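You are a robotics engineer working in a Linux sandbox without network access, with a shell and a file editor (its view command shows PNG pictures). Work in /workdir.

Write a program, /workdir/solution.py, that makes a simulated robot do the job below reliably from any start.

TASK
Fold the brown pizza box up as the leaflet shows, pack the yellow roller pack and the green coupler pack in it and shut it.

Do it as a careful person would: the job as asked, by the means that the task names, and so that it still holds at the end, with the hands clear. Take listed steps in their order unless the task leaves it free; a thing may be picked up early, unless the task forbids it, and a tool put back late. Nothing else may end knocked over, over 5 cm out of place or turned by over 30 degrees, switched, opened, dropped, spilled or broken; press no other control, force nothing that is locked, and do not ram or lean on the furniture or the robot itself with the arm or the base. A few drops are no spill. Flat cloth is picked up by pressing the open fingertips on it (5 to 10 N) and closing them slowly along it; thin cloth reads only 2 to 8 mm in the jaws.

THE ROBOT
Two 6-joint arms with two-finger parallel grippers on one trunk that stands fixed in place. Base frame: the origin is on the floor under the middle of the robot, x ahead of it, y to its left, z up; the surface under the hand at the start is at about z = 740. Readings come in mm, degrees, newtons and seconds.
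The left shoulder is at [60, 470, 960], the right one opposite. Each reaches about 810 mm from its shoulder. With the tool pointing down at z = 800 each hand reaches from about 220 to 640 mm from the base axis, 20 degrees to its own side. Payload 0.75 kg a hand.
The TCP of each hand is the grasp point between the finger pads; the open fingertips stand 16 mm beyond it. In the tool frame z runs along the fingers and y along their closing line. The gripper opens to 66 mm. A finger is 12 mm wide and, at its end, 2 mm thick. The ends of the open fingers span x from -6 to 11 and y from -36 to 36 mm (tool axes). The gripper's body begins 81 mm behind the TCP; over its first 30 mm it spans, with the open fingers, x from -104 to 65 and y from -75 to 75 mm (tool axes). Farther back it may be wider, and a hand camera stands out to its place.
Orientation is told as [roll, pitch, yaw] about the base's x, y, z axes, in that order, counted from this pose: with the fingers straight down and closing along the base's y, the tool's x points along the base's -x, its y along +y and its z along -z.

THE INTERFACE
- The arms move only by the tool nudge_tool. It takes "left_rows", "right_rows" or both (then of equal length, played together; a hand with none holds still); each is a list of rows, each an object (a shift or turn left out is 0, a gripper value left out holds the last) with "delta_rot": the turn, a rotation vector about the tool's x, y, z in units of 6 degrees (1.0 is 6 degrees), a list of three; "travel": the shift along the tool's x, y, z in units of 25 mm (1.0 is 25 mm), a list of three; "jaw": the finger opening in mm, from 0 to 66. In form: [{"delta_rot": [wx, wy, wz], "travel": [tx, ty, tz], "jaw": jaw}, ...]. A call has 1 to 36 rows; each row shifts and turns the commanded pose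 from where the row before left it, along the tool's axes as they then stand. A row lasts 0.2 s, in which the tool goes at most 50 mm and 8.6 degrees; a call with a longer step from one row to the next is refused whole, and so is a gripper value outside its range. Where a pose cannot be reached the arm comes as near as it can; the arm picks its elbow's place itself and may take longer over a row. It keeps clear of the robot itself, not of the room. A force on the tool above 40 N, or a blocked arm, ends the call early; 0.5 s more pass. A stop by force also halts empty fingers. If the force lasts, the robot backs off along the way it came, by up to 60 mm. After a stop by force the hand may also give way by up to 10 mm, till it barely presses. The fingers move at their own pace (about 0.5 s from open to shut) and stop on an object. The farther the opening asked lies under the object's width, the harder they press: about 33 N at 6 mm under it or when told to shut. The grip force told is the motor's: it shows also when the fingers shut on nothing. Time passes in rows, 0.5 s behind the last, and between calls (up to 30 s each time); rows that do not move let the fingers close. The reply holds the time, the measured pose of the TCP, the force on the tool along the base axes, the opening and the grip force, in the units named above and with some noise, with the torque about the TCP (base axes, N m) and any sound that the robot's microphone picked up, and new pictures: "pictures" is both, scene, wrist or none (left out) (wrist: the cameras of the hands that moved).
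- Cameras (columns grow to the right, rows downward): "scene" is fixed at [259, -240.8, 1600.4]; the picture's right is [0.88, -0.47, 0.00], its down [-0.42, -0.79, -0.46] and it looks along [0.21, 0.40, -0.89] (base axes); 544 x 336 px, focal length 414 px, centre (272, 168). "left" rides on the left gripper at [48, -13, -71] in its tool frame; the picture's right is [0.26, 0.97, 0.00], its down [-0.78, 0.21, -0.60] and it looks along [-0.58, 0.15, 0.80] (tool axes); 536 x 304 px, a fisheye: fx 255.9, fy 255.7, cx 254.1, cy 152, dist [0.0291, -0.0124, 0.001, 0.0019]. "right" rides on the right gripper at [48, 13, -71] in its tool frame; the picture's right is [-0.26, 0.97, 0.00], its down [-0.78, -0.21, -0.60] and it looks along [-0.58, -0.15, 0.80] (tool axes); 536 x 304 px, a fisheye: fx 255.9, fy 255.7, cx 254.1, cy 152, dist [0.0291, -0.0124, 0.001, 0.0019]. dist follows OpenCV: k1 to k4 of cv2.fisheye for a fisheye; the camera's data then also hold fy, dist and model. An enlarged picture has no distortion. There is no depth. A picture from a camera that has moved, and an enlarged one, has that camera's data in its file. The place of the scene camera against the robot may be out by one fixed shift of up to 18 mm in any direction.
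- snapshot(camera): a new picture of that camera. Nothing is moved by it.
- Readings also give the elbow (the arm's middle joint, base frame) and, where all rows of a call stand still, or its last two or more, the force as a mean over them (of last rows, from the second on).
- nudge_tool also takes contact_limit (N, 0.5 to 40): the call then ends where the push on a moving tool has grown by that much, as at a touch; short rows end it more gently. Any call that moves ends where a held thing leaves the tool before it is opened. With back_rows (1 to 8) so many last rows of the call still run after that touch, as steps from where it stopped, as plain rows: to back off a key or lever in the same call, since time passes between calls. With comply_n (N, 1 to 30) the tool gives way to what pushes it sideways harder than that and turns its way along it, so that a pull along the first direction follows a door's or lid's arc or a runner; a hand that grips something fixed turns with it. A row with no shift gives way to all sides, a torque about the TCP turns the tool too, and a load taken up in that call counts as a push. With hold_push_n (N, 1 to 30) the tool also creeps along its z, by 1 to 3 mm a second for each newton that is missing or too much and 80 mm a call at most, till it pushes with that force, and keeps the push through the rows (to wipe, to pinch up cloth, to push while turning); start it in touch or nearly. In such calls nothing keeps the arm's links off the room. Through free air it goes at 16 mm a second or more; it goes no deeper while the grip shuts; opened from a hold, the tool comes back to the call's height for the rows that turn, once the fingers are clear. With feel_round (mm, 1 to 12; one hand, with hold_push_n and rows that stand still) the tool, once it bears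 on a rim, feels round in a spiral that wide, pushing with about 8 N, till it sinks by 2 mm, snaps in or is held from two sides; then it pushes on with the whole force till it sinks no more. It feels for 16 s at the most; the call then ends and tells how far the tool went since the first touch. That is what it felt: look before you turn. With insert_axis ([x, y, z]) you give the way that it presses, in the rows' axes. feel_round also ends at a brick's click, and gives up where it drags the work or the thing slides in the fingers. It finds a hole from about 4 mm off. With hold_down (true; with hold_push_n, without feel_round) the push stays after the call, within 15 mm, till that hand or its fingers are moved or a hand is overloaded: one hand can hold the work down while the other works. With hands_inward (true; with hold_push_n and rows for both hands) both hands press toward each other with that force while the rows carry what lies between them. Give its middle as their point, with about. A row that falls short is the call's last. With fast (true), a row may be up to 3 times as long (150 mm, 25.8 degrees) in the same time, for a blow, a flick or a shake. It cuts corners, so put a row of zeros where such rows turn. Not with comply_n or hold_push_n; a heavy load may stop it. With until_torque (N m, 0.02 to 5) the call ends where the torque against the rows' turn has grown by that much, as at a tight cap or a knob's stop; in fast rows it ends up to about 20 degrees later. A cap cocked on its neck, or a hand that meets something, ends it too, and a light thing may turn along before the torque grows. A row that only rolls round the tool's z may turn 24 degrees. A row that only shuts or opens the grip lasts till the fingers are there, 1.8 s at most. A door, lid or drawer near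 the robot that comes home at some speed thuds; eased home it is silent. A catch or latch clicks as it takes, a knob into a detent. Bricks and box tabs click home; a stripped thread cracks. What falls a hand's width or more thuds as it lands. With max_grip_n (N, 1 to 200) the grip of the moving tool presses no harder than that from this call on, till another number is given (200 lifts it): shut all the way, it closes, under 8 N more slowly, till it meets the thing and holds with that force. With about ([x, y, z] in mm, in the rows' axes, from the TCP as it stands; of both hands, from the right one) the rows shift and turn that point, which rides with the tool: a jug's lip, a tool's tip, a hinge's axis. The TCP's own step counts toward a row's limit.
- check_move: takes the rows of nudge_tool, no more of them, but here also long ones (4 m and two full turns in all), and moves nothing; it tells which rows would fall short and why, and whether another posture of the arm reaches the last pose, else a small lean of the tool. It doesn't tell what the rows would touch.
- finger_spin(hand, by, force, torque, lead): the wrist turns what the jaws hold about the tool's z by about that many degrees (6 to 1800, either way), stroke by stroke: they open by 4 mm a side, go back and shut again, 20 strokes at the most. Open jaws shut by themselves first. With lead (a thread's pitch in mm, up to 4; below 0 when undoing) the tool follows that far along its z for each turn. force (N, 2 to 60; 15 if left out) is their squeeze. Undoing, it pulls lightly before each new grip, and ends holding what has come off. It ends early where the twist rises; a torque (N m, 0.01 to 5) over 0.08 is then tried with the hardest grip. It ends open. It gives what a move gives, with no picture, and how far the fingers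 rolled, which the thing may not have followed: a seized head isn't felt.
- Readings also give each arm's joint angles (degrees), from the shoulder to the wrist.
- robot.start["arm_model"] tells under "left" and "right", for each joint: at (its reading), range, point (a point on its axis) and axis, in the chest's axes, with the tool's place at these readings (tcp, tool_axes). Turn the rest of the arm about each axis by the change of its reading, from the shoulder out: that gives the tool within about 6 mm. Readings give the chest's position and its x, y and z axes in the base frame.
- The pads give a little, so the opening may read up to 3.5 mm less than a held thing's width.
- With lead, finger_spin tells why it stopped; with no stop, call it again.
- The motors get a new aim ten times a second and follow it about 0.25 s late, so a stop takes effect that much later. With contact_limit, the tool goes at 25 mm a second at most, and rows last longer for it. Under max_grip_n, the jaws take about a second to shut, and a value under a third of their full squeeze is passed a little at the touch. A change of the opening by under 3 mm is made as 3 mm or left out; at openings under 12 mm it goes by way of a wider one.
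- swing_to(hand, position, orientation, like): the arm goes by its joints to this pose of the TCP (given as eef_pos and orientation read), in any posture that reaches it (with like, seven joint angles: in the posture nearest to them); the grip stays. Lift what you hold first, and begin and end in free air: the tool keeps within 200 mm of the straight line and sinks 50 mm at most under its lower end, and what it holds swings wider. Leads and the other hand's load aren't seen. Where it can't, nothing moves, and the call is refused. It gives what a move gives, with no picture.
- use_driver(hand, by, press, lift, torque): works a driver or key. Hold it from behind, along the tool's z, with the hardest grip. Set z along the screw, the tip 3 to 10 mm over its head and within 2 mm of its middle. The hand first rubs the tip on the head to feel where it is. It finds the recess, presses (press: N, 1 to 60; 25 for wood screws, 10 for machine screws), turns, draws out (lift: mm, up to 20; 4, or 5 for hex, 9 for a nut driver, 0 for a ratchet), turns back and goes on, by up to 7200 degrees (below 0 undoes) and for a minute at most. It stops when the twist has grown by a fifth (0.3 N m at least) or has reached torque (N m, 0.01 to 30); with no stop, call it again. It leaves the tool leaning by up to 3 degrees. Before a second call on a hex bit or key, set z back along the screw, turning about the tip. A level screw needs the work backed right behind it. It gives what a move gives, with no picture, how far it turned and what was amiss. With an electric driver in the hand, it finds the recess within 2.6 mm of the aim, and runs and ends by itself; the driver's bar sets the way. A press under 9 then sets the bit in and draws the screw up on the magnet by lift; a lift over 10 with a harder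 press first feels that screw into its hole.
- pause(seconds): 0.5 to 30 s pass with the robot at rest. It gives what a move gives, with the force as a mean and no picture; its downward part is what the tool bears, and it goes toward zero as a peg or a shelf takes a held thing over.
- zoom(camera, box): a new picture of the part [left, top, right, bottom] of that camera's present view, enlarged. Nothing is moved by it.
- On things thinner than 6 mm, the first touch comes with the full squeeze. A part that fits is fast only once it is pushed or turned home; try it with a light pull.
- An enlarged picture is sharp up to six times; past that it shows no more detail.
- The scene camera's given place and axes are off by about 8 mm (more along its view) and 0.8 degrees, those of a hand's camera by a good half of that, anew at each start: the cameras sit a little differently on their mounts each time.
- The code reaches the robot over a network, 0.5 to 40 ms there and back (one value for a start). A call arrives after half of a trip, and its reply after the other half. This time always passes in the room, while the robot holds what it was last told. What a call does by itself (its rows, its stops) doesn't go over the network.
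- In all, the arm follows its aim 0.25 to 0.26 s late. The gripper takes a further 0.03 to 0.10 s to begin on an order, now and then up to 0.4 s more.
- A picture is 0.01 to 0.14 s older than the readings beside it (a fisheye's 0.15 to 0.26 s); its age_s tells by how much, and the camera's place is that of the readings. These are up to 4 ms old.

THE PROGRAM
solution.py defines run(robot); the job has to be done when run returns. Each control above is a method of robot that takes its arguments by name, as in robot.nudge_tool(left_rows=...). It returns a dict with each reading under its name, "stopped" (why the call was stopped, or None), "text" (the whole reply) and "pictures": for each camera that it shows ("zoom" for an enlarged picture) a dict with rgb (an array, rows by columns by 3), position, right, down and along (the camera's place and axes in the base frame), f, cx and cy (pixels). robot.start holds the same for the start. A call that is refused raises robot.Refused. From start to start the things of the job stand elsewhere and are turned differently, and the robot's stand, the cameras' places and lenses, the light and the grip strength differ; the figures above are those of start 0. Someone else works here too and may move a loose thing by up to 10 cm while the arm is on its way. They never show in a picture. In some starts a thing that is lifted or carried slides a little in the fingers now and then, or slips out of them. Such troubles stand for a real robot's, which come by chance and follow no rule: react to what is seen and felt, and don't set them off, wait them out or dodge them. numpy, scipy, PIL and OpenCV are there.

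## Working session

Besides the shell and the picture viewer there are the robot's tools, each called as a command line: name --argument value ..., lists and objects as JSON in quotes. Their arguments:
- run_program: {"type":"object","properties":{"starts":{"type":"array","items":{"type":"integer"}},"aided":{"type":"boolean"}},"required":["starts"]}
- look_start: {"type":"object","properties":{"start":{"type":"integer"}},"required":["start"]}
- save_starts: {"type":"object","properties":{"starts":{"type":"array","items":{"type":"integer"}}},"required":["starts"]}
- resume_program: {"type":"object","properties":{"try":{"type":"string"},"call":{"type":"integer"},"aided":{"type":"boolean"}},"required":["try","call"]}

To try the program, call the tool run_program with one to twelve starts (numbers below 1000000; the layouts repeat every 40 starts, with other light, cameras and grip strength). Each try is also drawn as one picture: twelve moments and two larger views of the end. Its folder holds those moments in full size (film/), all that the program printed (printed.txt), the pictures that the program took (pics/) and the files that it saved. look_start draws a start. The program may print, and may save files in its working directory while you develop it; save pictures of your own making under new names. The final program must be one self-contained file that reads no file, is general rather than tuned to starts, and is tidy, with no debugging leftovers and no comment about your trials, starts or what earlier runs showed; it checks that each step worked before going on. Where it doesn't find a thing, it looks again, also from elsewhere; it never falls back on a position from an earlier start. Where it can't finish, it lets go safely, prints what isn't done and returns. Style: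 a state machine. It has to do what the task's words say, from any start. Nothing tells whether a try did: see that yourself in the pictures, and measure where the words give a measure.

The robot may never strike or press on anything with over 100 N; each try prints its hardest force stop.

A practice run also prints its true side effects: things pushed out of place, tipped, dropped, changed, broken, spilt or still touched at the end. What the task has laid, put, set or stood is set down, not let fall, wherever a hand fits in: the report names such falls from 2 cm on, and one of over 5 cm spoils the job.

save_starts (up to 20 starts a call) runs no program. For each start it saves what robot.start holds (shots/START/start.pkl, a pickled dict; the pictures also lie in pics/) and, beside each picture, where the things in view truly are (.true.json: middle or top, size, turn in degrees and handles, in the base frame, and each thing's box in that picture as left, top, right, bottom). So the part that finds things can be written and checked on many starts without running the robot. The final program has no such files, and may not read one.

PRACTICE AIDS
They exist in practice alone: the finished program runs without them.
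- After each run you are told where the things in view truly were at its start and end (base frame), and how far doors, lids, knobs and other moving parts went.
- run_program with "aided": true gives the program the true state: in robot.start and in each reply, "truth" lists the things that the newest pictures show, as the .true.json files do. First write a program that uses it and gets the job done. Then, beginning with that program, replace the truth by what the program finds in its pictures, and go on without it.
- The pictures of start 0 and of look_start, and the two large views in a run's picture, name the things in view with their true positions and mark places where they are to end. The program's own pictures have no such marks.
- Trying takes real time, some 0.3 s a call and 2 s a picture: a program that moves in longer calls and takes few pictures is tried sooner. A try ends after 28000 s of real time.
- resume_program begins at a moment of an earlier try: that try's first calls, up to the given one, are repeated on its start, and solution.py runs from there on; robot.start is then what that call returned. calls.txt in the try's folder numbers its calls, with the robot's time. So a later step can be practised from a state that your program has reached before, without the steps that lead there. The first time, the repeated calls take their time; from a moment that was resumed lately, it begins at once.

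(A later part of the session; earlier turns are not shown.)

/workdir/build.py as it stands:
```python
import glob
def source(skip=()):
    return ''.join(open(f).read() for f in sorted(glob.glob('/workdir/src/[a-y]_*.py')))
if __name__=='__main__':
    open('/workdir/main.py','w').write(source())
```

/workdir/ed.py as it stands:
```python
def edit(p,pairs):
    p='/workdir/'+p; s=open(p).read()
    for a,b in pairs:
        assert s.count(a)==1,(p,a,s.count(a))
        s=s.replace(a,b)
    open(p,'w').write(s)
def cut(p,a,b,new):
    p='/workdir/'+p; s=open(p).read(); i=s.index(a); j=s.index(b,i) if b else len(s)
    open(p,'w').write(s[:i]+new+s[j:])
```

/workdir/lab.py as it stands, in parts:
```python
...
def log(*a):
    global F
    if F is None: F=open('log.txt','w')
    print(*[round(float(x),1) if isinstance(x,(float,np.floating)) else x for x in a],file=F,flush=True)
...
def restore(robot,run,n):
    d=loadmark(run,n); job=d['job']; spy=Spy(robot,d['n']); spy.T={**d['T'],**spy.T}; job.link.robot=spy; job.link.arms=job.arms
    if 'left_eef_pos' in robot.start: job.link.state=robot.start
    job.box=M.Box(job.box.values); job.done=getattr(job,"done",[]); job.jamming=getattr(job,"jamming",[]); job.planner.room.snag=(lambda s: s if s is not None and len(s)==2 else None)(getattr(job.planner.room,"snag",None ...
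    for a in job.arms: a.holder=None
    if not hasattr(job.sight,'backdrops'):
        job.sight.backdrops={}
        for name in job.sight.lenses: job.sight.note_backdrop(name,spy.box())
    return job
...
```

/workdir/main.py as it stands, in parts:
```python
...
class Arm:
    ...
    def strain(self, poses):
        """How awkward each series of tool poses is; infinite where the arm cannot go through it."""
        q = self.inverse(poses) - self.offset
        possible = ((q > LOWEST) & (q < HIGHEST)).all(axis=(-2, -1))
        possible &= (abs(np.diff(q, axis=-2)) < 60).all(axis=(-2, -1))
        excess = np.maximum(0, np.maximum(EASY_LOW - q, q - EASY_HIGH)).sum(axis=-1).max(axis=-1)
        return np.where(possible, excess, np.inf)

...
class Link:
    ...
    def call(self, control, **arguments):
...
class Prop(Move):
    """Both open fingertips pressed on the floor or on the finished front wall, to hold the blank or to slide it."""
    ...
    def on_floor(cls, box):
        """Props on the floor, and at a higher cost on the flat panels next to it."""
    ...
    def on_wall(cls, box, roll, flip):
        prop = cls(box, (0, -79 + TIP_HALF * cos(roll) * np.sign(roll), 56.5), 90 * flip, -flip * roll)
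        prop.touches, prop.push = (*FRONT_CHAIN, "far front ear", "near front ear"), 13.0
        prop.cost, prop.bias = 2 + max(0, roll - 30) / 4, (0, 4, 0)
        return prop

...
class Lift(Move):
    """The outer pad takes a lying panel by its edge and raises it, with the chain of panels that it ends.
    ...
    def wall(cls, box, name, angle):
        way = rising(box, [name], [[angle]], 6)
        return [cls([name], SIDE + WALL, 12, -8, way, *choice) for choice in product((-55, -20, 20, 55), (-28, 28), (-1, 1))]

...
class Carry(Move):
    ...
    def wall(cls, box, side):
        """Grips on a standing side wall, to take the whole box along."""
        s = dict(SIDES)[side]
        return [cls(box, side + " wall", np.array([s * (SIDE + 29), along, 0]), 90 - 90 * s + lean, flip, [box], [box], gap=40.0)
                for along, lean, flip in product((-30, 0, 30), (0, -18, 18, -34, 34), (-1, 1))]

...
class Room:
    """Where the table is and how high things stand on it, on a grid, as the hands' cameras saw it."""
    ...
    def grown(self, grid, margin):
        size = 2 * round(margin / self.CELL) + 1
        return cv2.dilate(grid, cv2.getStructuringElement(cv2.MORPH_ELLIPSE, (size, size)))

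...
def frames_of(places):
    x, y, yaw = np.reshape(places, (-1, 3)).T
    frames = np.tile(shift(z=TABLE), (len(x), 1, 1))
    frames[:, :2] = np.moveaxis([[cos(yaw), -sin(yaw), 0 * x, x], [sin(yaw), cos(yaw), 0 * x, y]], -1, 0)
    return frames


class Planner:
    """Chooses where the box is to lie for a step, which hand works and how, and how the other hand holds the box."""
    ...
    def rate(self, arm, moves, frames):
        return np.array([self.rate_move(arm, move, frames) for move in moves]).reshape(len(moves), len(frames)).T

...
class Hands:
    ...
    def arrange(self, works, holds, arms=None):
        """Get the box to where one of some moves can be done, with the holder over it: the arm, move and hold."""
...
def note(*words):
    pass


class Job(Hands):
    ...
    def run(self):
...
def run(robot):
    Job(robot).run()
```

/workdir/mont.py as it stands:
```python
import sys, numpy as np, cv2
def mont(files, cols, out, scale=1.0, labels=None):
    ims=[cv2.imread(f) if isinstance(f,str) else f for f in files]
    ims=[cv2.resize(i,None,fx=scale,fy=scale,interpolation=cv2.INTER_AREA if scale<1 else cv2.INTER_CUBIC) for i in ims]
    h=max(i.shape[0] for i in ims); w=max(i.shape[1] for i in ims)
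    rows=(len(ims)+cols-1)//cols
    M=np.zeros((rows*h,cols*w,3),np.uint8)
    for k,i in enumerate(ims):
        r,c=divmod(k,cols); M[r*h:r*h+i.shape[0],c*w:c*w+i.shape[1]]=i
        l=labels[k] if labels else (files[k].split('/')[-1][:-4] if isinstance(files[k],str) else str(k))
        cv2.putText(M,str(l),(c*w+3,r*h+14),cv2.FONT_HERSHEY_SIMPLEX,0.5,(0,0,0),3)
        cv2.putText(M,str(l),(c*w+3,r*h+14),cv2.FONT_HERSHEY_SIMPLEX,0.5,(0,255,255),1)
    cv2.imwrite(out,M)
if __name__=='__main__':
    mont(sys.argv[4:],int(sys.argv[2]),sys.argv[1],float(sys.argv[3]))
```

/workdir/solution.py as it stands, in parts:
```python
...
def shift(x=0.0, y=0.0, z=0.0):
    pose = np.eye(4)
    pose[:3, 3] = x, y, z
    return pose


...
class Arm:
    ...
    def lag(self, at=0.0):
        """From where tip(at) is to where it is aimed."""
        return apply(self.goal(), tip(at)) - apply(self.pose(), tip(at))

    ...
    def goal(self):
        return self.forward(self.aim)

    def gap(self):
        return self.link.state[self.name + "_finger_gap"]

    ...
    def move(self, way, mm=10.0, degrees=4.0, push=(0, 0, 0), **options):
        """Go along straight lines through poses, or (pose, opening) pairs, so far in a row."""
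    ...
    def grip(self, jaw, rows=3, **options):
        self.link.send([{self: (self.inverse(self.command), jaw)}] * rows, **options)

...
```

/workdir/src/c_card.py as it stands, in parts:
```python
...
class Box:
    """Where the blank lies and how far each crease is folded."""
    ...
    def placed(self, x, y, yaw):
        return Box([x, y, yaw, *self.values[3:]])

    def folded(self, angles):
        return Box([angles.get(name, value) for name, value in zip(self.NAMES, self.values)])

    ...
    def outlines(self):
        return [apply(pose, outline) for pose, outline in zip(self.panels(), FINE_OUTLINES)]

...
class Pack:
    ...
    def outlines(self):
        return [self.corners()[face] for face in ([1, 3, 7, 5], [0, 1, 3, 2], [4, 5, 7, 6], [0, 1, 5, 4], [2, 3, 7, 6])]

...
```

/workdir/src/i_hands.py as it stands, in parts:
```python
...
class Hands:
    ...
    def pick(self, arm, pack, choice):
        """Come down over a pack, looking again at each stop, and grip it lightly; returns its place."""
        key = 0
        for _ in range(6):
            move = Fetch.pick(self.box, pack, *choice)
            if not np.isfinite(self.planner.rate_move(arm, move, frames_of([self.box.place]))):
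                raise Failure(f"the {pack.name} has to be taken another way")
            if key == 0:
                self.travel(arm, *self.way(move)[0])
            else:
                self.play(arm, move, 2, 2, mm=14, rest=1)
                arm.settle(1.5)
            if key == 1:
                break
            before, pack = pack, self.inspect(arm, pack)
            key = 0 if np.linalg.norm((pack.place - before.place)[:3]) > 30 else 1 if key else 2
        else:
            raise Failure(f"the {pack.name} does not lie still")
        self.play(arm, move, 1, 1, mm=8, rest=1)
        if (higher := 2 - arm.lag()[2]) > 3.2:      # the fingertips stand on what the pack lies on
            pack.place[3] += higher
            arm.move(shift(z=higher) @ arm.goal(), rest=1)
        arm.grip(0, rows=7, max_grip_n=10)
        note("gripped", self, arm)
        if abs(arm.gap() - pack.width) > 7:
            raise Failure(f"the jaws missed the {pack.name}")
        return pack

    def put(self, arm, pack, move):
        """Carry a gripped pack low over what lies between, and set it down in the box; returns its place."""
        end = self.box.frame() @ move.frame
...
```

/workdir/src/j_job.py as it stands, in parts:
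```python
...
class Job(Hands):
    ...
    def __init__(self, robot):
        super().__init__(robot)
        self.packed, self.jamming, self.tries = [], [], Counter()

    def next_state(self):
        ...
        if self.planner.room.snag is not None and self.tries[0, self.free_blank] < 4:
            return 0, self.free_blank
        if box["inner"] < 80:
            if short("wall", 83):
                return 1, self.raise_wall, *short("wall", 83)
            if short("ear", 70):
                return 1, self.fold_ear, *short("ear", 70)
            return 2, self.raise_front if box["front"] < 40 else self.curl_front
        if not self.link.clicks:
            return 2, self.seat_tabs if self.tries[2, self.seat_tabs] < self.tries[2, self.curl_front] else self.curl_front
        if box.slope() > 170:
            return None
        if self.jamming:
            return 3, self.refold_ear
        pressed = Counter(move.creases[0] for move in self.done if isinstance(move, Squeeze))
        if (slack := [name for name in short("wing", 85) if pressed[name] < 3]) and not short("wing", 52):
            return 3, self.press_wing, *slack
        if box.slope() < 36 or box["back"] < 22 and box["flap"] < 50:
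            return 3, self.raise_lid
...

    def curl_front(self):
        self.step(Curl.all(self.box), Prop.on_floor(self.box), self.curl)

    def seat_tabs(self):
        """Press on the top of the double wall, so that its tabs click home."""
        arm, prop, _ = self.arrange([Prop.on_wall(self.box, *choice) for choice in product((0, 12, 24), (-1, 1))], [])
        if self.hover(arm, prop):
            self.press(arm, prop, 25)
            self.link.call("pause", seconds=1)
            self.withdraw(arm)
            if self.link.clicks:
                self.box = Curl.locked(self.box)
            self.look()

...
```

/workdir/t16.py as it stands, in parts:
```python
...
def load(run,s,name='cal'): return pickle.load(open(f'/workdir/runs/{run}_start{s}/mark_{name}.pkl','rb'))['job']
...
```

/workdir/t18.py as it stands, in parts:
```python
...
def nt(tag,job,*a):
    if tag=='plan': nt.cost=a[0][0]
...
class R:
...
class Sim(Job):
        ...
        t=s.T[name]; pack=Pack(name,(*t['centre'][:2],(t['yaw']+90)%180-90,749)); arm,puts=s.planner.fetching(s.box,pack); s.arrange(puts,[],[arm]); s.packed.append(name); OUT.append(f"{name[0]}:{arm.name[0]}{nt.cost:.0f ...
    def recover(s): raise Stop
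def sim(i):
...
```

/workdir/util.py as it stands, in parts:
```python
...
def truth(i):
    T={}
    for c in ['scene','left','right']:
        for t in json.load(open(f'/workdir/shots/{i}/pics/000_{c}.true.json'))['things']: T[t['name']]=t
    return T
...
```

View /workdir/view/m.png

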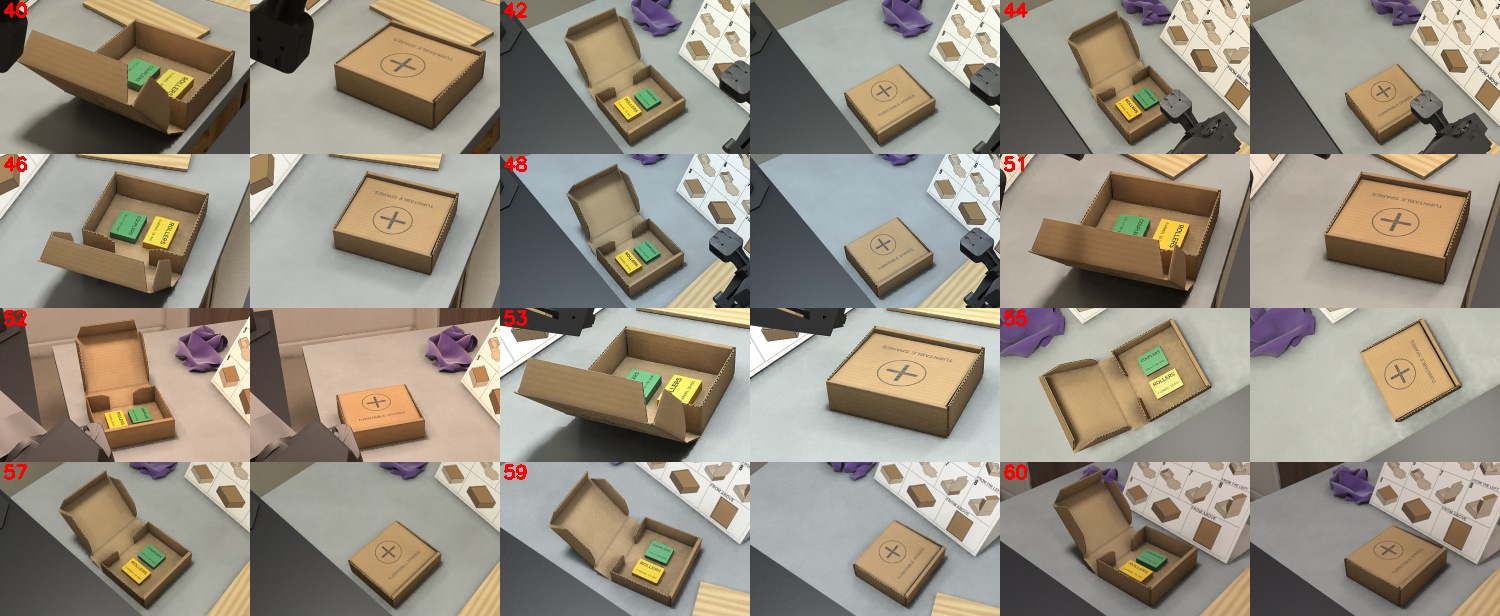

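```bash
cd /workdir && python3 - <<'E'
from lab import *
for r in sorted(glob.glob('runs/093_start*')):
    out=[];last=None
    st={int(l.split()[1]):l.split()[2] for l in open(r+'/log.txt') if l.startswith('==')}
    for f in sorted(glob.glob(r+'/look_*.pkl')):
        d=pickle.load(open(f,'rb')); t=Box(d['true']); n=int(f[-8:-4])
        if t['inner']>80 and 'top' in d['fresh']:
            v=round(t['top'])
            if v!=last: out.append(f"{st[max(k for k in st if k<n)]}:{v}")
            last=v
    print(r[9:],' '.join(out))
E
grep -n "slipp\|stopped" runs/094_start46/calls.txt | head; sed -n '/ 14[0-9][0-9]\.[0-9] s/p' runs/094_start46/calls.txt | wc -l
```

```text
start0 curl_front:80 seat_tabs:90 shut_lid:89
start1 curl_front:79 seat_tabs:90
start12 curl_front:80 raise_lid:83 press_wing:86 press_wing:87
start18 raise_lid:81 bend_wing:85 raise_lid:88
start21 raise_lid:80 stow:81
start22 curl_front:81
start26 curl_front:80 bend_wing:81 press_wing:82 press_wing:86
start29 curl_front:81
start33 curl_front:80 bend_wing:81
start35 raise_lid:81 bend_wing:83 press_wing:84
start39 curl_front:80 bend_flap:81
start5 curl_front:81 press_wing:82
62
```

```bash
cd /workdir && python3 - <<'E'
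from lab import *
import util
rooms=pickle.load(open('rooms.pkl','rb')); ims=[]
for i in (25,16):
    place,table,h=rooms[i]; im=np.dstack([np.uint8(table)*120+60]*3); im[h[0]>0]=(200,200,255); im[h[0]==60]=(200,60,160); im[h[0]==28]=(80,180,220)
    im=cv2.resize(im,None,fx=2.5,fy=2.5,interpolation=cv2.INTER_NEAREST)
    for o in Box().placed(*place).outlines(): cv2.polylines(im,[np.int32((o[:,1::-1]-Room.GRID[0,0,::-1])/2+1)],True,(0,60,130),1)
    im=np.ascontiguousarray(im[::-1,::-1][40:,60:560]); s=cv2.imread(glob.glob(f'shots/{i}/pics/*scene.png')[0]); ims.append(np.hstack([im,cv2.resize(s,(520,im.shape[0]))]))
    print(i,place,[(k,v['centre'],v.get('yaw')) for k,v in util.truth(i).items() if 'cloth' in k or 'leaflet' in k or 'board' in k])
cv2.imwrite('view/m.png',np.vstack(ims))
E
```

```text
25 [315. 102.   0.] [('box leaflet', [580.0, 38.0, 873.0], -104.0), ('small plywood board', [313.0, -223.0, 744.0], 0.0)]
16 [275. 159. -33.] [('small plywood board', [359.0, -172.0, 744.0], 92.0)]
```

View /workdir/view/m.png

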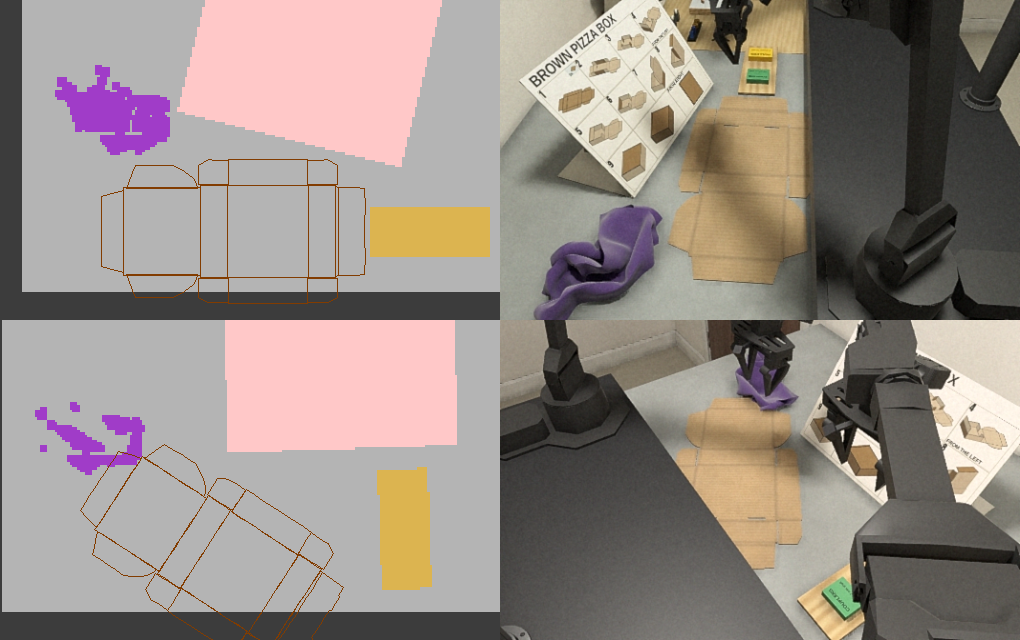

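```bash
cd /workdir && cat > t42.py <<'E'
from t18 import *
import t18
i=25; place,table,h=rooms[i]; room=Room.__new__(Room)
cloth=np.float32(h[0]==60)*60
for shrink in map(int,sys.argv[1:]):
    small=-room.grown(-room.grown(cloth,10),10+shrink) if shrink<90 else 0*cloth
    job=Sim(R(i)); job.T=util.truth(i); room.table=table; room.heights=dict(h); room.snag=None; room.heights[0]=np.maximum(h[0]-cloth,small)
    job.box=Box().placed(*place); job.planner=Planner(job.arms,room); OUT.clear(); np.random.seed(i)
    try: job.run()
    except Stop: pass
    print(shrink,' '.join(OUT),flush=True)
E
python3 t42.py 25 35 99
```

```text
While raising the side walls and their ears: the hands cannot reach it
25 FW:l19
While raising the side walls and their ears: the hands cannot reach it
35 FW:l19
The box is folded, packed and shut.
99 FW:l19 (408,225,-32) NW:l47 NBE:l17 (306,162,9) FBE:l5 (318,126,27) NFE:r17 (330,252,9) FFE:l25 (306,144,0) front:r2 (318,72,0) front:r10 (330,162,0) back:l23 NWg:l8 FWg:l15 FWg:l11 (354,144,0) NWg:l14 back:l3 flap:l2 (318,36,0) y:r24 g:r30 back:l34
```

```bash
cd /workdir && cat > t43.py <<'E'
from t18 import *
i=25; place,table,h=rooms[i]; room=Room.__new__(Room); room.table=table; room.snag=None
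job=Sim(R(i)); P=job.planner=Planner(job.arms,room)
box=Box().placed(*place).folded({'far wall':90,'far front ear':-35,'far back ear':-35})
works=Lift.wall(box,'near wall',156); holds=Prop.on_floor(box)
print('table from x',Room.GRID[table][:,0].min(),'crowding',[round(w.crowding) if np.isfinite(w.crowding) else -1 for w in works])
room.heights={k:0*v for k,v in h.items()}
for yaw in (-18,-9,0,9):
  for y in (100,150,200):
    xs=np.arange(330,420,6); fr=frames_of([(x,y,yaw) for x in xs]); out=[]
    for arm in job.arms:
        st=np.array([arm.strain(fr[:,None]@w.poses) for w in works]).min(0); c=P.rate(arm,works,fr).min(1)
        f=lambda v: xs[np.isfinite(v)].min() if np.isfinite(v).any() else 0
        out+=[arm.name,'joints',f(st),'all',f(c)]
    print(yaw,y,*out)
E
python3 t43.py
```

```text
table from x 195.0 crowding [16, 12, 0, 0, 0, 0, 0, 0, 0, 0, 0, 0, 0, 0, 12, 16]
-18 100 left joints 330 all 384 right joints 330 all 0
-18 150 left joints 330 all 384 right joints 0 all 0
-18 200 left joints 330 all 396 right joints 0 all 0
-9 100 left joints 330 all 390 right joints 330 all 408
-9 150 left joints 330 all 390 right joints 0 all 0
-9 200 left joints 330 all 390 right joints 0 all 0
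0 100 left joints 330 all 396 right joints 330 all 396
0 150 left joints 330 all 396 right joints 330 all 0
0 200 left joints 330 all 396 right joints 0 all 0
9 100 left joints 330 all 390 right joints 330 all 390
9 150 left joints 330 all 384 right joints 330 all 384
9 200 left joints 330 all 384 right joints 0 all 0
```

```bash
cd /workdir && python3 - <<'E'
from ed import edit
edit('src/j_job.py',[('''        if not self.link.clicks:
            return 2, self.seat_tabs if self.tries[2, self.seat_tabs] < self.tries[2, self.curl_front] else self.curl_front
''','''        if not (self.seated and self.link.clicks):
            return 2, self.curl_front if self.seated else self.seat_tabs
'''),
('''        self.packed, self.jamming, self.tries = [], [], Counter()
''','''        self.tries = Counter()
        self.seated = False     # whether the front wall has been pressed down since it was rolled over
        self.jamming = []       # ears that keep the back wall from rising
        self.packed = []
'''),
('''    def curl_front(self):
''','''    def curl_front(self):
        self.seated = False
'''),
('''        """Press on the top of the double wall, so that its tabs click home."""''','''        """Press on the top of the double wall, so that its tabs go all the way home."""'''),
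('''            self.link.call("pause", seconds=1)
''','''            self.link.call("pause", seconds=1)
            self.seated = True
''')])
edit('t18.py',[("    def recover(s): raise Stop","    def seat_tabs(s): s.arrange([Prop.on_wall(s.box,*c) for c in product((0,12,24),(-1,1))],[]); s.seated=True; OUT.append(f'seat{nt.cost:.0f}')\n    def recover(s): raise Stop")])
edit('lab.py',[("job.jamming=getattr(job,\"jamming\",[]);","job.jamming=getattr(job,\"jamming\",[]); job.seated=getattr(job,'seated',job.link.clicks>0);")])
E
python3 build.py; ls runs/094_start46/pics/*.png | xargs -n1 basename | sort -n | awk -F_ '$1>800' | tr '\n' ' '; cat o_all.txt | grep -oE "^[0-9]+ |\*\*-?[0-9]+\*\*|XXX.*" | tr '\n' ' '
```

```text
815_zoom.png 816_zoom.png 817_zoom.png 819_zoom.png 820_zoom.png 826_zoom.png 827_zoom.png 844_zoom.png 845_zoom.png 846_zoom.png 847_scene.png 848_left.png 849_right.png 851_right.png 853_right.png 859_zoom.png 860_zoom.png 869_zoom.png 870_zoom.png 871_zoom.png 872_scene.png 873_left.png 874_right.png 876_right.png 880_right.png 886_zoom.png 887_zoom.png 896_right.png 901_zoom.png 902_zoom.png 903_zoom.png 904_scene.png 905_left.png 906_right.png 908_right.png 912_right.png 918_zoom.png 919_zoom.png 927_right.png 932_zoom.png 933_zoom.png 934_zoom.png 936_zoom.png 937_zoom.png 943_zoom.png 944_zoom.png 988_zoom.png 989_zoom.png 990_zoom.png 6  8  9  **4** 
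```

```bash
cd /workdir && P=runs/094_start46/pics; python3 mont.py view/m2.png 3 0.6 $P/853_right.png $P/859_zoom.png $P/872_scene.png $P/876_right.png $P/880_right.png $P/896_right.png
```

```text
(no output)
```

View /workdir/view/m2.png

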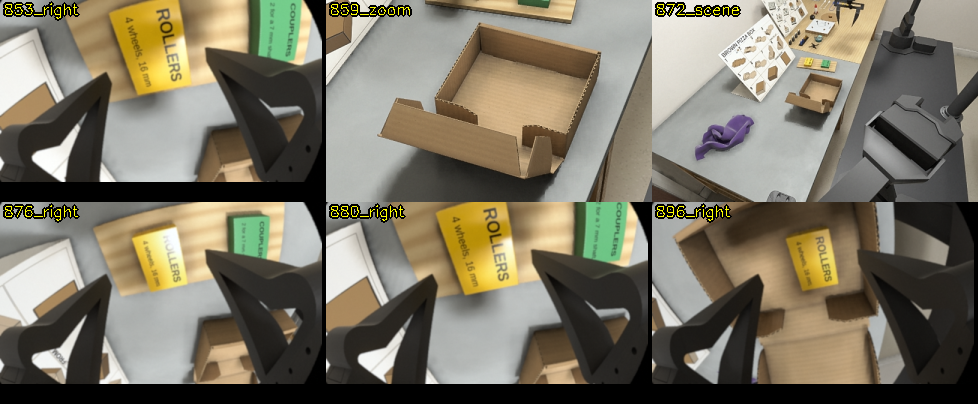

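```bash
cd /workdir && python3 - <<'E'
from ed import edit
edit('src/i_hands.py',[('''        if (higher := 2 - arm.lag()[2]) > 3.2:      # the fingertips stand on what the pack lies on
            pack.place[3] += higher
            arm.move(shift(z=higher) @ arm.goal(), rest=1)
        arm.grip(0, rows=7, max_grip_n=10)
        note("gripped", self, arm)
        if abs(arm.gap() - pack.width) > 7:
''','''        arm.grip(0, rows=7, max_grip_n=10)
        if arm.gap() > pack.width + 1:      # the fingertips drag on what the pack lies on
            higher = 4 + max(0.0, -arm.lag()[2])
            pack.place[3] += higher
            arm.move(shift(z=higher) @ arm.goal(), rest=7)
        note("gripped", self, arm)
        if abs(arm.gap() - pack.width) > 4:
''')])
E
grep -hE "gripped r.* g (4|5)[0-9]|gripped l.* g (4|5)[0-9]" runs/09[13]_start*/log.txt | grep -oE "g [0-9.]+" | sort | uniq -c | tr '\n' ' '; python3 build.py; python3 final.py; cp solution.py sol_095.py; cat o_all.txt | grep -oE "^[0-9]+ |\*\*-?[0-9]+\*\*|XXX.*" | tr '\n' ' '
```

```text
      1 g 44.7       2 g 44.8       6 g 44.9       5 g 45.0       1 g 45.4       1 g 48.5       2 g 48.7       6 g 48.8       2 g 48.9       4 g 49.0       1 g 55.2 unused defs []
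never read []
lines 2422 longest 129 over 125: 4
6  8  9  **4** 
```

run_program --starts '[56,64,65,67,68,70,71,72,74,76,77,78]'

```text
start 56: the program ran to its end; ended at 2147 s after 1298 calls; force stops 0; side effects: none; picture: runs/095_start56/film.png
truly, at the start (base frame, mm): brown pizza box middle [275.0, 159.0, 742.0], turned -33.0 degrees; yellow roller pack middle [414.0, -170.0, 757.0], turned 92.0 degrees; brown pizza box inside top [276.0, 160.0, 743.0], turned -33.0 degrees; green coupler pack middle [304.0, -175.0, 757.0], turned 92.0 degrees; small plywood board middle [359.0, -172.0, 744.0], turned 92.0 degrees; brown pizza box right front ear middle [314.0, 4.0, 742.0], turned to 0.0 degrees (shut 90.0, open 0.0); brown pizza box inner wall middle [183.0, 19.0, 742.0], turned to 0.0 degrees (shut 90.0, open 0.0); cross coupler middle [445.0, -335.0, 753.0], turned -45.0 degrees; brown pizza box wall top middle [199.0, 43.0, 742.0], turned to 0.0 degrees (shut 90.0, open 0.0); brown pizza box back wall middle [334.0, 249.0, 742.0], turned to 0.1 degrees (shut 90.0, open 0.0); brown pizza box right side middle [374.0, 94.0, 742.0], turned to -0.0 degrees (shut 90.0, open 0.0); brown pizza box front wall middle [215.0, 68.0, 742.0], turned to -0.0 degrees (shut 90.0, open 0.0); brown pizza box right back ear middle [432.0, 184.0, 742.0], turned to 0.0 degrees (shut 90.0, open 0.0); brown pizza box left side middle [176.0, 224.0, 742.0], turned to -0.0 degrees (shut 90.0, open 0.0); box leaflet middle [611.0, 25.0, 873.0], turned -88.0 degrees; brown pizza box left back ear middle [235.0, 313.0, 741.0], turned to 0.0 degrees (shut 90.0, open 0.0)
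truly, at the end (base frame, mm): brown pizza box middle [313.0, 13.0, 741.0], turned -1.0 degrees; yellow roller pack middle [280.0, 22.0, 751.0], turned 88.0 degrees; green coupler pack middle [344.0, 22.0, 751.0], turned 88.0 degrees; cross coupler middle [445.0, -335.0, 753.0], turned -45.0 degrees; small plywood board middle [358.0, -178.0, 744.0], turned 92.0 degrees; brown pizza box wall top middle [311.0, -66.0, 795.0], turned to 89.7 degrees (shut 90.0, open 0.0); nylon spacer middle [540.0, -330.0, 758.0], turned -90.0 degrees; teal gear motor middle [445.0, -436.0, 758.0], turned -90.0 degrees; brown pizza box front wall middle [311.0, -69.0, 768.0], turned to 89.5 degrees (shut 90.0, open 0.0); nylon spacer middle [540.0, -360.0, 758.0], turned -90.0 degrees; brown pizza box inner wall middle [311.0, -62.0, 768.0], turned to 89.6 degrees (shut 90.0, open 0.0); brown pizza box back wall middle [315.0, 96.0, 768.0], turned to 87.8 degrees (shut 90.0, open 0.0); brown pizza box right back ear middle [377.0, 90.0, 768.0], turned to 89.5 degrees (shut 90.0, open 0.0); brown pizza box lid flap middle [311.0, -57.0, 766.0], turned to 85.1 degrees (shut 90.0, open 0.0); brass thumb nut middle [540.0, -390.0, 754.0], turned -90.0 degrees; pin rack middle [540.0, -375.0, 747.0], turned -90.0 degrees
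truly, parts that move: brown pizza box right front ear turns from 90 (shut) to 0 (open) degrees: 0 at the start, -45.5 to 147.9 on the way, 89.6 at the end; brown pizza box inner wall turns from 90 (shut) to 0 (open) degrees: 0 at the start, 0 to 101.7 on the way, 89.6 at the end; brown pizza box wall top turns from 90 (shut) to 0 (open) degrees: 0 at the start, 0 to 97 on the way, 89.7 at the end; brown pizza box back wall turns from 90 (shut) to 0 (open) degrees: 0.1 at the start, -1.5 to 90.5 on the way, 87.8 at the end; brown pizza box right side turns from 90 (shut) to 0 (open) degrees: -0 at the start, -0 to 151.7 on the way, 89.7 at the end; brown pizza box front wall turns from 90 (shut) to 0 (open) degrees: -0 at the start, -0.1 to 90.6 on the way, 89.5 at the end; brown pizza box right back ear turns from 90 (shut) to 0 (open) degrees: 0 at the start, -45.5 to 154.1 on the way, 89.5 at the end; brown pizza box left side turns from 90 (shut) to 0 (open) degrees: -0 at the start, -0 to 156.2 on the way, 89.9 at the end
The box is folded, packed and shut.

start 64: the program ran to its end; ended at 1695 s after 969 calls; force stops 3, the hardest at 58 N; side effects: none; picture: runs/095_start64/film.png
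truly, at the start (base frame, mm): brown pizza box middle [392.0, 154.0, 741.0], turned 5.0 degrees; yellow roller pack middle [388.0, -183.0, 757.0], turned -115.0 degrees; brown pizza box inside top [392.0, 155.0, 743.0], turned 5.0 degrees; green coupler pack middle [488.0, -230.0, 757.0], turned -115.0 degrees; brown pizza box left side middle [274.0, 143.0, 741.0], turned to 0.0 degrees (shut 90.0, open 0.0); brown pizza box left front ear middle [284.0, 36.0, 741.0], turned to -0.0 degrees (shut 90.0, open 0.0); small plywood board middle [438.0, -207.0, 744.0], turned -115.0 degrees; brown pizza box front wall middle [402.0, 46.0, 741.0], turned to -0.0 degrees (shut 90.0, open 0.0); brown pizza box left back ear middle [264.0, 250.0, 741.0], turned to 0.0 degrees (shut 90.0, open 0.0); brown pizza box inner wall middle [407.0, -13.0, 741.0], turned to -0.0 degrees (shut 90.0, open 0.0); brown pizza box wall top middle [405.0, 16.0, 741.0], turned to -0.0 degrees (shut 90.0, open 0.0); brown pizza box back wall middle [382.0, 261.0, 741.0], turned to -0.0 degrees (shut 90.0, open 0.0); brown pizza box right side middle [510.0, 165.0, 741.0], turned to 0.0 degrees (shut 90.0, open 0.0); brown pizza box right front ear middle [519.0, 58.0, 741.0], turned to -0.0 degrees (shut 90.0, open 0.0); brown pizza box left lid wing middle [265.0, 357.0, 741.0], turned to 0.0 degrees (shut 90.0, open 0.0); brown pizza box lid middle [372.0, 364.0, 741.0], turned to 0.0 degrees (shut 90.0, open 0.0)
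truly, at the end (base frame, mm): brown pizza box middle [437.0, 34.0, 741.0], turned -1.0 degrees; yellow roller pack middle [404.0, 39.0, 751.0], turned 89.0 degrees; brown pizza box inside top [437.0, 36.0, 743.0], turned -1.0 degrees; green coupler pack middle [470.0, 42.0, 751.0], turned -91.0 degrees; small plywood board middle [458.0, -184.0, 744.0], turned -115.0 degrees; brown pizza box left back ear middle [376.0, 113.0, 768.0], turned to 89.6 degrees (shut 90.0, open 0.0); brown pizza box back wall middle [438.0, 116.0, 768.0], turned to 87.8 degrees (shut 90.0, open 0.0); brown pizza box wall top middle [435.0, -45.0, 795.0], turned to 89.4 degrees (shut 90.0, open 0.0); cross coupler middle [545.0, -385.0, 753.0], turned -45.0 degrees; brown pizza box lid middle [437.0, 41.0, 791.0], turned to 94.7 degrees (shut 90.0, open 0.0); brown pizza box front wall middle [435.0, -48.0, 768.0], turned to 89.5 degrees (shut 90.0, open 0.0); brown pizza box inner wall middle [435.0, -41.0, 768.0], turned to 89.8 degrees (shut 90.0, open 0.0); brown pizza box right back ear middle [500.0, 111.0, 768.0], turned to 89.5 degrees (shut 90.0, open 0.0); brown pizza box left lid wing middle [351.0, 40.0, 771.0], turned to 92.1 degrees (shut 90.0, open 0.0); brown pizza box lid flap middle [435.0, -36.0, 766.0], turned to 85.1 degrees (shut 90.0, open 0.0); brown pizza box left side middle [345.0, 35.0, 768.0], turned to 89.7 degrees (shut 90.0, open 0.0)
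truly, parts that move: brown pizza box left side turns from 90 (shut) to 0 (open) degrees: 0 at the start, 0 to 149.1 on the way, 89.7 at the end; brown pizza box left front ear turns from 90 (shut) to 0 (open) degrees: -0 at the start, -36.9 to 148 on the way, 89.6 at the end; brown pizza box front wall turns from 90 (shut) to 0 (open) degrees: -0 at the start, -0 to 90.6 on the way, 89.5 at the end; brown pizza box left back ear turns from 90 (shut) to 0 (open) degrees: 0 at the start, -36.9 to 160.3 on the way, 89.6 at the end; brown pizza box inner wall turns from 90 (shut) to 0 (open) degrees: -0 at the start, -0.1 to 109.8 on the way, 89.8 at the end; brown pizza box wall top turns from 90 (shut) to 0 (open) degrees: -0 at the start, -0 to 97.2 on the way, 89.4 at the end; brown pizza box back wall turns from 90 (shut) to 0 (open) degrees: -0 at the start, -0.8 to 90.5 on the way, 87.8 at the end; brown pizza box right side turns from 90 (shut) to 0 (open) degrees: 0 at the start, 0 to 159.3 on the way, 89.8 at the end
While packing the packs: the yellow roller pack is not under the hand
While packing the packs: stopped in row 14 (right hand): the force on the tool passed its limit at 58 N (the readings are from after the stop); the commanded pose is now the measured one
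The box is folded, packed and shut.

start 65: the program ran to its end; ended at 241 s after 138 calls; force stops 0; side effects: none; picture: runs/095_start65/film.png
truly, at the start (base frame, mm): brown pizza box middle [315.0, 101.0, 741.0], turned 0.0 degrees; yellow roller pack middle [313.0, -278.0, 757.0], turned 0.0 degrees; brown pizza box inside top [315.0, 103.0, 743.0], turned 0.0 degrees; green coupler pack middle [313.0, -168.0, 757.0], turned 0.0 degrees; small plywood board middle [313.0, -223.0, 744.0], turned 0.0 degrees; brown pizza box inner wall middle [316.0, -66.0, 741.0], turned to -0.0 degrees (shut 90.0, open 0.0); brown pizza box wall top middle [316.0, -37.0, 741.0], turned to -0.0 degrees (shut 90.0, open 0.0); brown pizza box back wall middle [314.0, 210.0, 741.0], turned to -0.0 degrees (shut 90.0, open 0.0); brown pizza box right front ear middle [433.0, -6.0, 741.0], turned to -0.0 degrees (shut 90.0, open 0.0); brown pizza box front wall middle [315.0, -7.0, 741.0], turned to -0.0 degrees (shut 90.0, open 0.0); brown pizza box right side middle [433.0, 102.0, 741.0], turned to 0.0 degrees (shut 90.0, open 0.0); brown pizza box right back ear middle [432.0, 210.0, 741.0], turned to 0.0 degrees (shut 90.0, open 0.0); brown pizza box left side middle [197.0, 101.0, 741.0], turned to 0.0 degrees (shut 90.0, open 0.0); brown pizza box left back ear middle [196.0, 208.0, 741.0], turned to 0.0 degrees (shut 90.0, open 0.0); box leaflet middle [580.0, 38.0, 873.0], turned -104.0 degrees; cross coupler middle [445.0, -385.0, 753.0], turned -45.0 degrees
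truly, at the end (base frame, mm): brown pizza box middle [307.0, 106.0, 742.0], turned 5.0 degrees; yellow roller pack middle [313.0, -278.0, 757.0], turned 0.0 degrees; brown pizza box inside top [307.0, 108.0, 743.0], turned 5.0 degrees; green coupler pack middle [313.0, -168.0, 757.0], turned 0.0 degrees; small plywood board middle [313.0, -223.0, 744.0], turned 0.0 degrees; cross coupler middle [445.0, -385.0, 753.0], turned -45.0 degrees; teal gear motor middle [445.0, -486.0, 758.0], turned -90.0 degrees; brown pizza box inner wall middle [322.0, -61.0, 742.0], turned to -0.0 degrees (shut 90.0, open 0.0); pin rack middle [540.0, -425.0, 747.0], turned -90.0 degrees; brown pizza box lid flap middle [280.0, 414.0, 741.0], turned to 0.0 degrees (shut 90.0, open 0.0); brown pizza box wall top middle [319.0, -32.0, 742.0], turned to -0.0 degrees (shut 90.0, open 0.0); roller post middle [615.0, -358.0, 760.0], turned -90.0 degrees; brown pizza box right front ear middle [424.0, 13.0, 768.0], turned to -34.7 degrees (shut 90.0, open 0.0); brown pizza box front wall middle [317.0, -2.0, 742.0], turned to 0.0 degrees (shut 90.0, open 0.0); roller post middle [615.0, -454.0, 760.0], turned -90.0 degrees; brown pizza box left front ear middle [199.0, -12.0, 742.0], turned to 0.0 degrees (shut 90.0, open 0.0)
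truly, parts that move: brown pizza box inner wall turns from 90 (shut) to 0 (open) degrees: -0 at the start, -0 to -0 on the way, -0 at the end; brown pizza box wall top turns from 90 (shut) to 0 (open) degrees: -0 at the start, -0 to -0 on the way, -0 at the end; brown pizza box back wall turns from 90 (shut) to 0 (open) degrees: -0 at the start, -0 to -0 on the way, -0 at the end; brown pizza box right front ear turns from 90 (shut) to 0 (open) degrees: -0 at the start, -71.4 to -0 on the way, -34.7 at the end; brown pizza box front wall turns from 90 (shut) to 0 (open) degrees: -0 at the start, -0 to -0 on the way, 0 at the end; brown pizza box right side turns from 90 (shut) to 0 (open) degrees: 0 at the start, 0 to 159 on the way, 89.7 at the end; brown pizza box right back ear turns from 90 (shut) to 0 (open) degrees: 0 at the start, -71.4 to 0 on the way, -34.7 at the end; brown pizza box left side turns from 90 (shut) to 0 (open) degrees: 0 at the start, 0 to 0 on the way, 0 at the end
While raising the side walls and their ears: the hands cannot reach it
While raising the side walls and their ears: the hands cannot reach it
While raising the side walls and their ears: the hands cannot reach it
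While raising the side walls and their ears: the hands cannot reach it
While raising the side walls and their ears: the hands cannot reach it
While raising the side walls and their ears: the hands cannot reach it
While raising the side walls and their ears: the hands cannot reach it
Not done: raising the side walls and their ears, rolling the front wall over, folding the lid's wings and flap, packing the packs, shutting the lid

start 67: the program ran to its end; ended at 1498 s after 857 calls; force stops 0; side effects: none; picture: runs/095_start67/film.png
truly, at the start (base frame, mm): brown pizza box middle [348.0, 159.0, 741.0], turned -3.0 degrees; yellow roller pack middle [298.0, -178.0, 757.0], turned -77.0 degrees; brown pizza box inside top [349.0, 161.0, 743.0], turned -3.0 degrees; green coupler pack middle [405.0, -153.0, 757.0], turned -77.0 degrees; brown pizza box back wall middle [354.0, 267.0, 741.0], turned to -0.0 degrees (shut 90.0, open 0.0); brown pizza box right back ear middle [472.0, 260.0, 741.0], turned to 0.0 degrees (shut 90.0, open 0.0); brown pizza box right side middle [466.0, 153.0, 741.0], turned to 0.0 degrees (shut 90.0, open 0.0); brown pizza box left back ear middle [237.0, 273.0, 741.0], turned to 0.0 degrees (shut 90.0, open 0.0); brown pizza box left side middle [230.0, 166.0, 741.0], turned to 0.0 degrees (shut 90.0, open 0.0); small plywood board middle [351.0, -166.0, 744.0], turned -77.0 degrees; brown pizza box lid middle [360.0, 370.0, 741.0], turned to 0.0 degrees (shut 90.0, open 0.0); brown pizza box front wall middle [342.0, 51.0, 741.0], turned to -0.0 degrees (shut 90.0, open 0.0); brown pizza box right lid wing middle [468.0, 367.0, 741.0], turned to 0.0 degrees (shut 90.0, open 0.0); brown pizza box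 wall top middle [341.0, 21.0, 741.0], turned to -0.0 degrees (shut 90.0, open 0.0); brown pizza box right front ear middle [460.0, 45.0, 741.0], turned to -0.0 degrees (shut 90.0, open 0.0); brown pizza box inner wall middle [339.0, -8.0, 741.0], turned to -0.0 degrees (shut 90.0, open 0.0)
truly, at the end (base frame, mm): brown pizza box middle [372.0, 19.0, 741.0], turned -1.0 degrees; small plywood board middle [350.0, -166.0, 744.0], turned -77.0 degrees; brown pizza box wall top middle [371.0, -59.0, 795.0], turned to 88.6 degrees (shut 90.0, open 0.0); cross coupler middle [545.0, -335.0, 753.0], turned -45.0 degrees; brown pizza box front wall middle [371.0, -63.0, 768.0], turned to 89.5 degrees (shut 90.0, open 0.0); brown pizza box inner wall middle [371.0, -55.0, 769.0], turned to 90.7 degrees (shut 90.0, open 0.0); brown pizza box lid flap middle [371.0, -51.0, 766.0], turned to 85.1 degrees (shut 90.0, open 0.0); teal gear motor middle [545.0, -436.0, 758.0], turned -90.0 degrees; brown pizza box lid middle [372.0, 26.0, 791.0], turned to 94.7 degrees (shut 90.0, open 0.0); nylon spacer middle [640.0, -330.0, 758.0], turned -90.0 degrees; nylon spacer middle [640.0, -360.0, 758.0], turned -90.0 degrees; brass thumb nut middle [640.0, -390.0, 754.0], turned -90.0 degrees; brown pizza box left side middle [280.0, 20.0, 768.0], turned to 89.7 degrees (shut 90.0, open 0.0); brown pizza box left lid wing middle [286.0, 25.0, 771.0], turned to 93.1 degrees (shut 90.0, open 0.0); brown pizza box right side middle [464.0, 18.0, 768.0], turned to 90.0 degrees (shut 90.0, open 0.0); pin rack middle [640.0, -375.0, 747.0], turned -90.0 degrees
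truly, parts that move: brown pizza box back wall turns from 90 (shut) to 0 (open) degrees: -0 at the start, -0.2 to 90.5 on the way, 87.8 at the end; brown pizza box right back ear turns from 90 (shut) to 0 (open) degrees: 0 at the start, -73.9 to 155.6 on the way, 89.5 at the end; brown pizza box right side turns from 90 (shut) to 0 (open) degrees: 0 at the start, 0 to 159.8 on the way, 90 at the end; brown pizza box left back ear turns from 90 (shut) to 0 (open) degrees: 0 at the start, -44.8 to 159.7 on the way, 89.6 at the end; brown pizza box left side turns from 90 (shut) to 0 (open) degrees: 0 at the start, 0 to 151 on the way, 89.7 at the end; brown pizza box lid turns from 90 (shut) to 0 (open) degrees: 0 at the start, 0 to 94.7 on the way, 94.7 at the end; brown pizza box front wall turns from 90 (shut) to 0 (open) degrees: -0 at the start, -0 to 90.6 on the way, 89.5 at the end; brown pizza box right lid wing turns from 90 (shut) to 0 (open) degrees: 0 at the start, 0 to 154.5 on the way, 89.8 at the end
The box is folded, packed and shut.

start 68: the program ran to its end; ended at 1679 s after 960 calls; force stops 0; side effects: none; picture: runs/095_start68/film.png
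truly, at the start (base frame, mm): brown pizza box middle [364.0, 70.0, 741.0], turned -17.0 degrees; yellow roller pack middle [334.0, -247.0, 757.0], turned -94.0 degrees; brown pizza box inside top [364.0, 71.0, 743.0], turned -17.0 degrees; green coupler pack middle [444.0, -254.0, 757.0], turned -94.0 degrees; small plywood board middle [389.0, -251.0, 744.0], turned -94.0 degrees; brown pizza box left side middle [251.0, 105.0, 741.0], turned to 0.0 degrees (shut 90.0, open 0.0); brown pizza box front wall middle [332.0, -34.0, 741.0], turned to -0.0 degrees (shut 90.0, open 0.0); brown pizza box back wall middle [395.0, 173.0, 741.0], turned to -0.0 degrees (shut 90.0, open 0.0); brown pizza box inner wall middle [315.0, -90.0, 741.0], turned to -0.0 degrees (shut 90.0, open 0.0); brown pizza box wall top middle [323.0, -62.0, 741.0], turned to -0.0 degrees (shut 90.0, open 0.0); brown pizza box right side middle [477.0, 35.0, 741.0], turned to 0.0 degrees (shut 90.0, open 0.0); brown pizza box left front ear middle [219.0, 2.0, 741.0], turned to -0.0 degrees (shut 90.0, open 0.0); brown pizza box left back ear middle [282.0, 207.0, 741.0], turned to 0.0 degrees (shut 90.0, open 0.0); brown pizza box right front ear middle [445.0, -68.0, 741.0], turned to -0.0 degrees (shut 90.0, open 0.0); brown pizza box right back ear middle [508.0, 138.0, 741.0], turned to 0.0 degrees (shut 90.0, open 0.0); brown pizza box lid middle [426.0, 272.0, 741.0], turned to 0.0 degrees (shut 90.0, open 0.0)
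truly, at the end (base frame, mm): brown pizza box middle [360.0, 20.0, 741.0], turned -1.0 degrees; small plywood board middle [389.0, -251.0, 744.0], turned -94.0 degrees; brown pizza box wall top middle [358.0, -58.0, 795.0], turned to 89.4 degrees (shut 90.0, open 0.0); brown pizza box front wall middle [358.0, -62.0, 768.0], turned to 89.5 degrees (shut 90.0, open 0.0); brown pizza box lid flap middle [358.0, -50.0, 766.0], turned to 85.1 degrees (shut 90.0, open 0.0); cross coupler middle [545.0, -435.0, 753.0], turned -45.0 degrees; brown pizza box lid middle [360.0, 27.0, 791.0], turned to 94.7 degrees (shut 90.0, open 0.0); brown pizza box right side middle [451.0, 18.0, 768.0], turned to 89.9 degrees (shut 90.0, open 0.0); brown pizza box right lid wing middle [447.0, 23.0, 771.0], turned to 89.6 degrees (shut 90.0, open 0.0); brown pizza box left side middle [268.0, 22.0, 768.0], turned to 89.7 degrees (shut 90.0, open 0.0); brown pizza box left lid wing middle [274.0, 27.0, 771.0], turned to 92.8 degrees (shut 90.0, open 0.0); box leaflet middle [667.0, -99.0, 873.0], turned -98.0 degrees; nylon spacer middle [640.0, -430.0, 758.0], turned -90.0 degrees; pin rack middle [640.0, -475.0, 747.0], turned -90.0 degrees
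truly, parts that move: brown pizza box left side turns from 90 (shut) to 0 (open) degrees: 0 at the start, 0 to 150.6 on the way, 89.7 at the end; brown pizza box front wall turns from 90 (shut) to 0 (open) degrees: -0 at the start, -0 to 90.6 on the way, 89.5 at the end; brown pizza box back wall turns from 90 (shut) to 0 (open) degrees: -0 at the start, -1.5 to 90.5 on the way, 87.8 at the end; brown pizza box inner wall turns from 90 (shut) to 0 (open) degrees: -0 at the start, -0 to 99.8 on the way, 89.8 at the end; brown pizza box wall top turns from 90 (shut) to 0 (open) degrees: -0 at the start, -0 to 97.3 on the way, 89.4 at the end; brown pizza box right side turns from 90 (shut) to 0 (open) degrees: 0 at the start, 0 to 157.5 on the way, 89.9 at the end; brown pizza box left front ear turns from 90 (shut) to 0 (open) degrees: -0 at the start, -42.9 to 146.8 on the way, 89.6 at the end; brown pizza box left back ear turns from 90 (shut) to 0 (open) degrees: 0 at the start, -42.8 to 159.6 on the way, 89.5 at the end
The box is folded, packed and shut.

start 70: the program ran to its end; ended at 1726 s after 984 calls; force stops 0; side effects: none; picture: runs/095_start70/film.png
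truly, at the start (base frame, mm): brown pizza box middle [354.0, 106.0, 741.0], turned 0.0 degrees; yellow roller pack middle [464.0, -158.0, 757.0], turned 89.0 degrees; brown pizza box inside top [354.0, 108.0, 743.0], turned 0.0 degrees; green coupler pack middle [354.0, -156.0, 757.0], turned 89.0 degrees; brown pizza box inner wall middle [354.0, -61.0, 741.0], turned to -0.0 degrees (shut 90.0, open 0.0); small plywood board middle [409.0, -157.0, 744.0], turned 89.0 degrees; brown pizza box wall top middle [354.0, -32.0, 741.0], turned to -0.0 degrees (shut 90.0, open 0.0); brown pizza box back wall middle [355.0, 215.0, 741.0], turned to -0.0 degrees (shut 90.0, open 0.0); brown pizza box left side middle [236.0, 107.0, 741.0], turned to 0.0 degrees (shut 90.0, open 0.0); brown pizza box front wall middle [354.0, -2.0, 741.0], turned to -0.0 degrees (shut 90.0, open 0.0); brown pizza box left back ear middle [237.0, 214.0, 741.0], turned to 0.0 degrees (shut 90.0, open 0.0); brown pizza box left front ear middle [236.0, -1.0, 741.0], turned to -0.0 degrees (shut 90.0, open 0.0); brown pizza box right side middle [472.0, 106.0, 741.0], turned to 0.0 degrees (shut 90.0, open 0.0); brown pizza box right back ear middle [473.0, 213.0, 741.0], turned to 0.0 degrees (shut 90.0, open 0.0); brown pizza box right front ear middle [472.0, -2.0, 741.0], turned to -0.0 degrees (shut 90.0, open 0.0); brown pizza box lid middle [355.0, 318.0, 741.0], turned to 0.0 degrees (shut 90.0, open 0.0)
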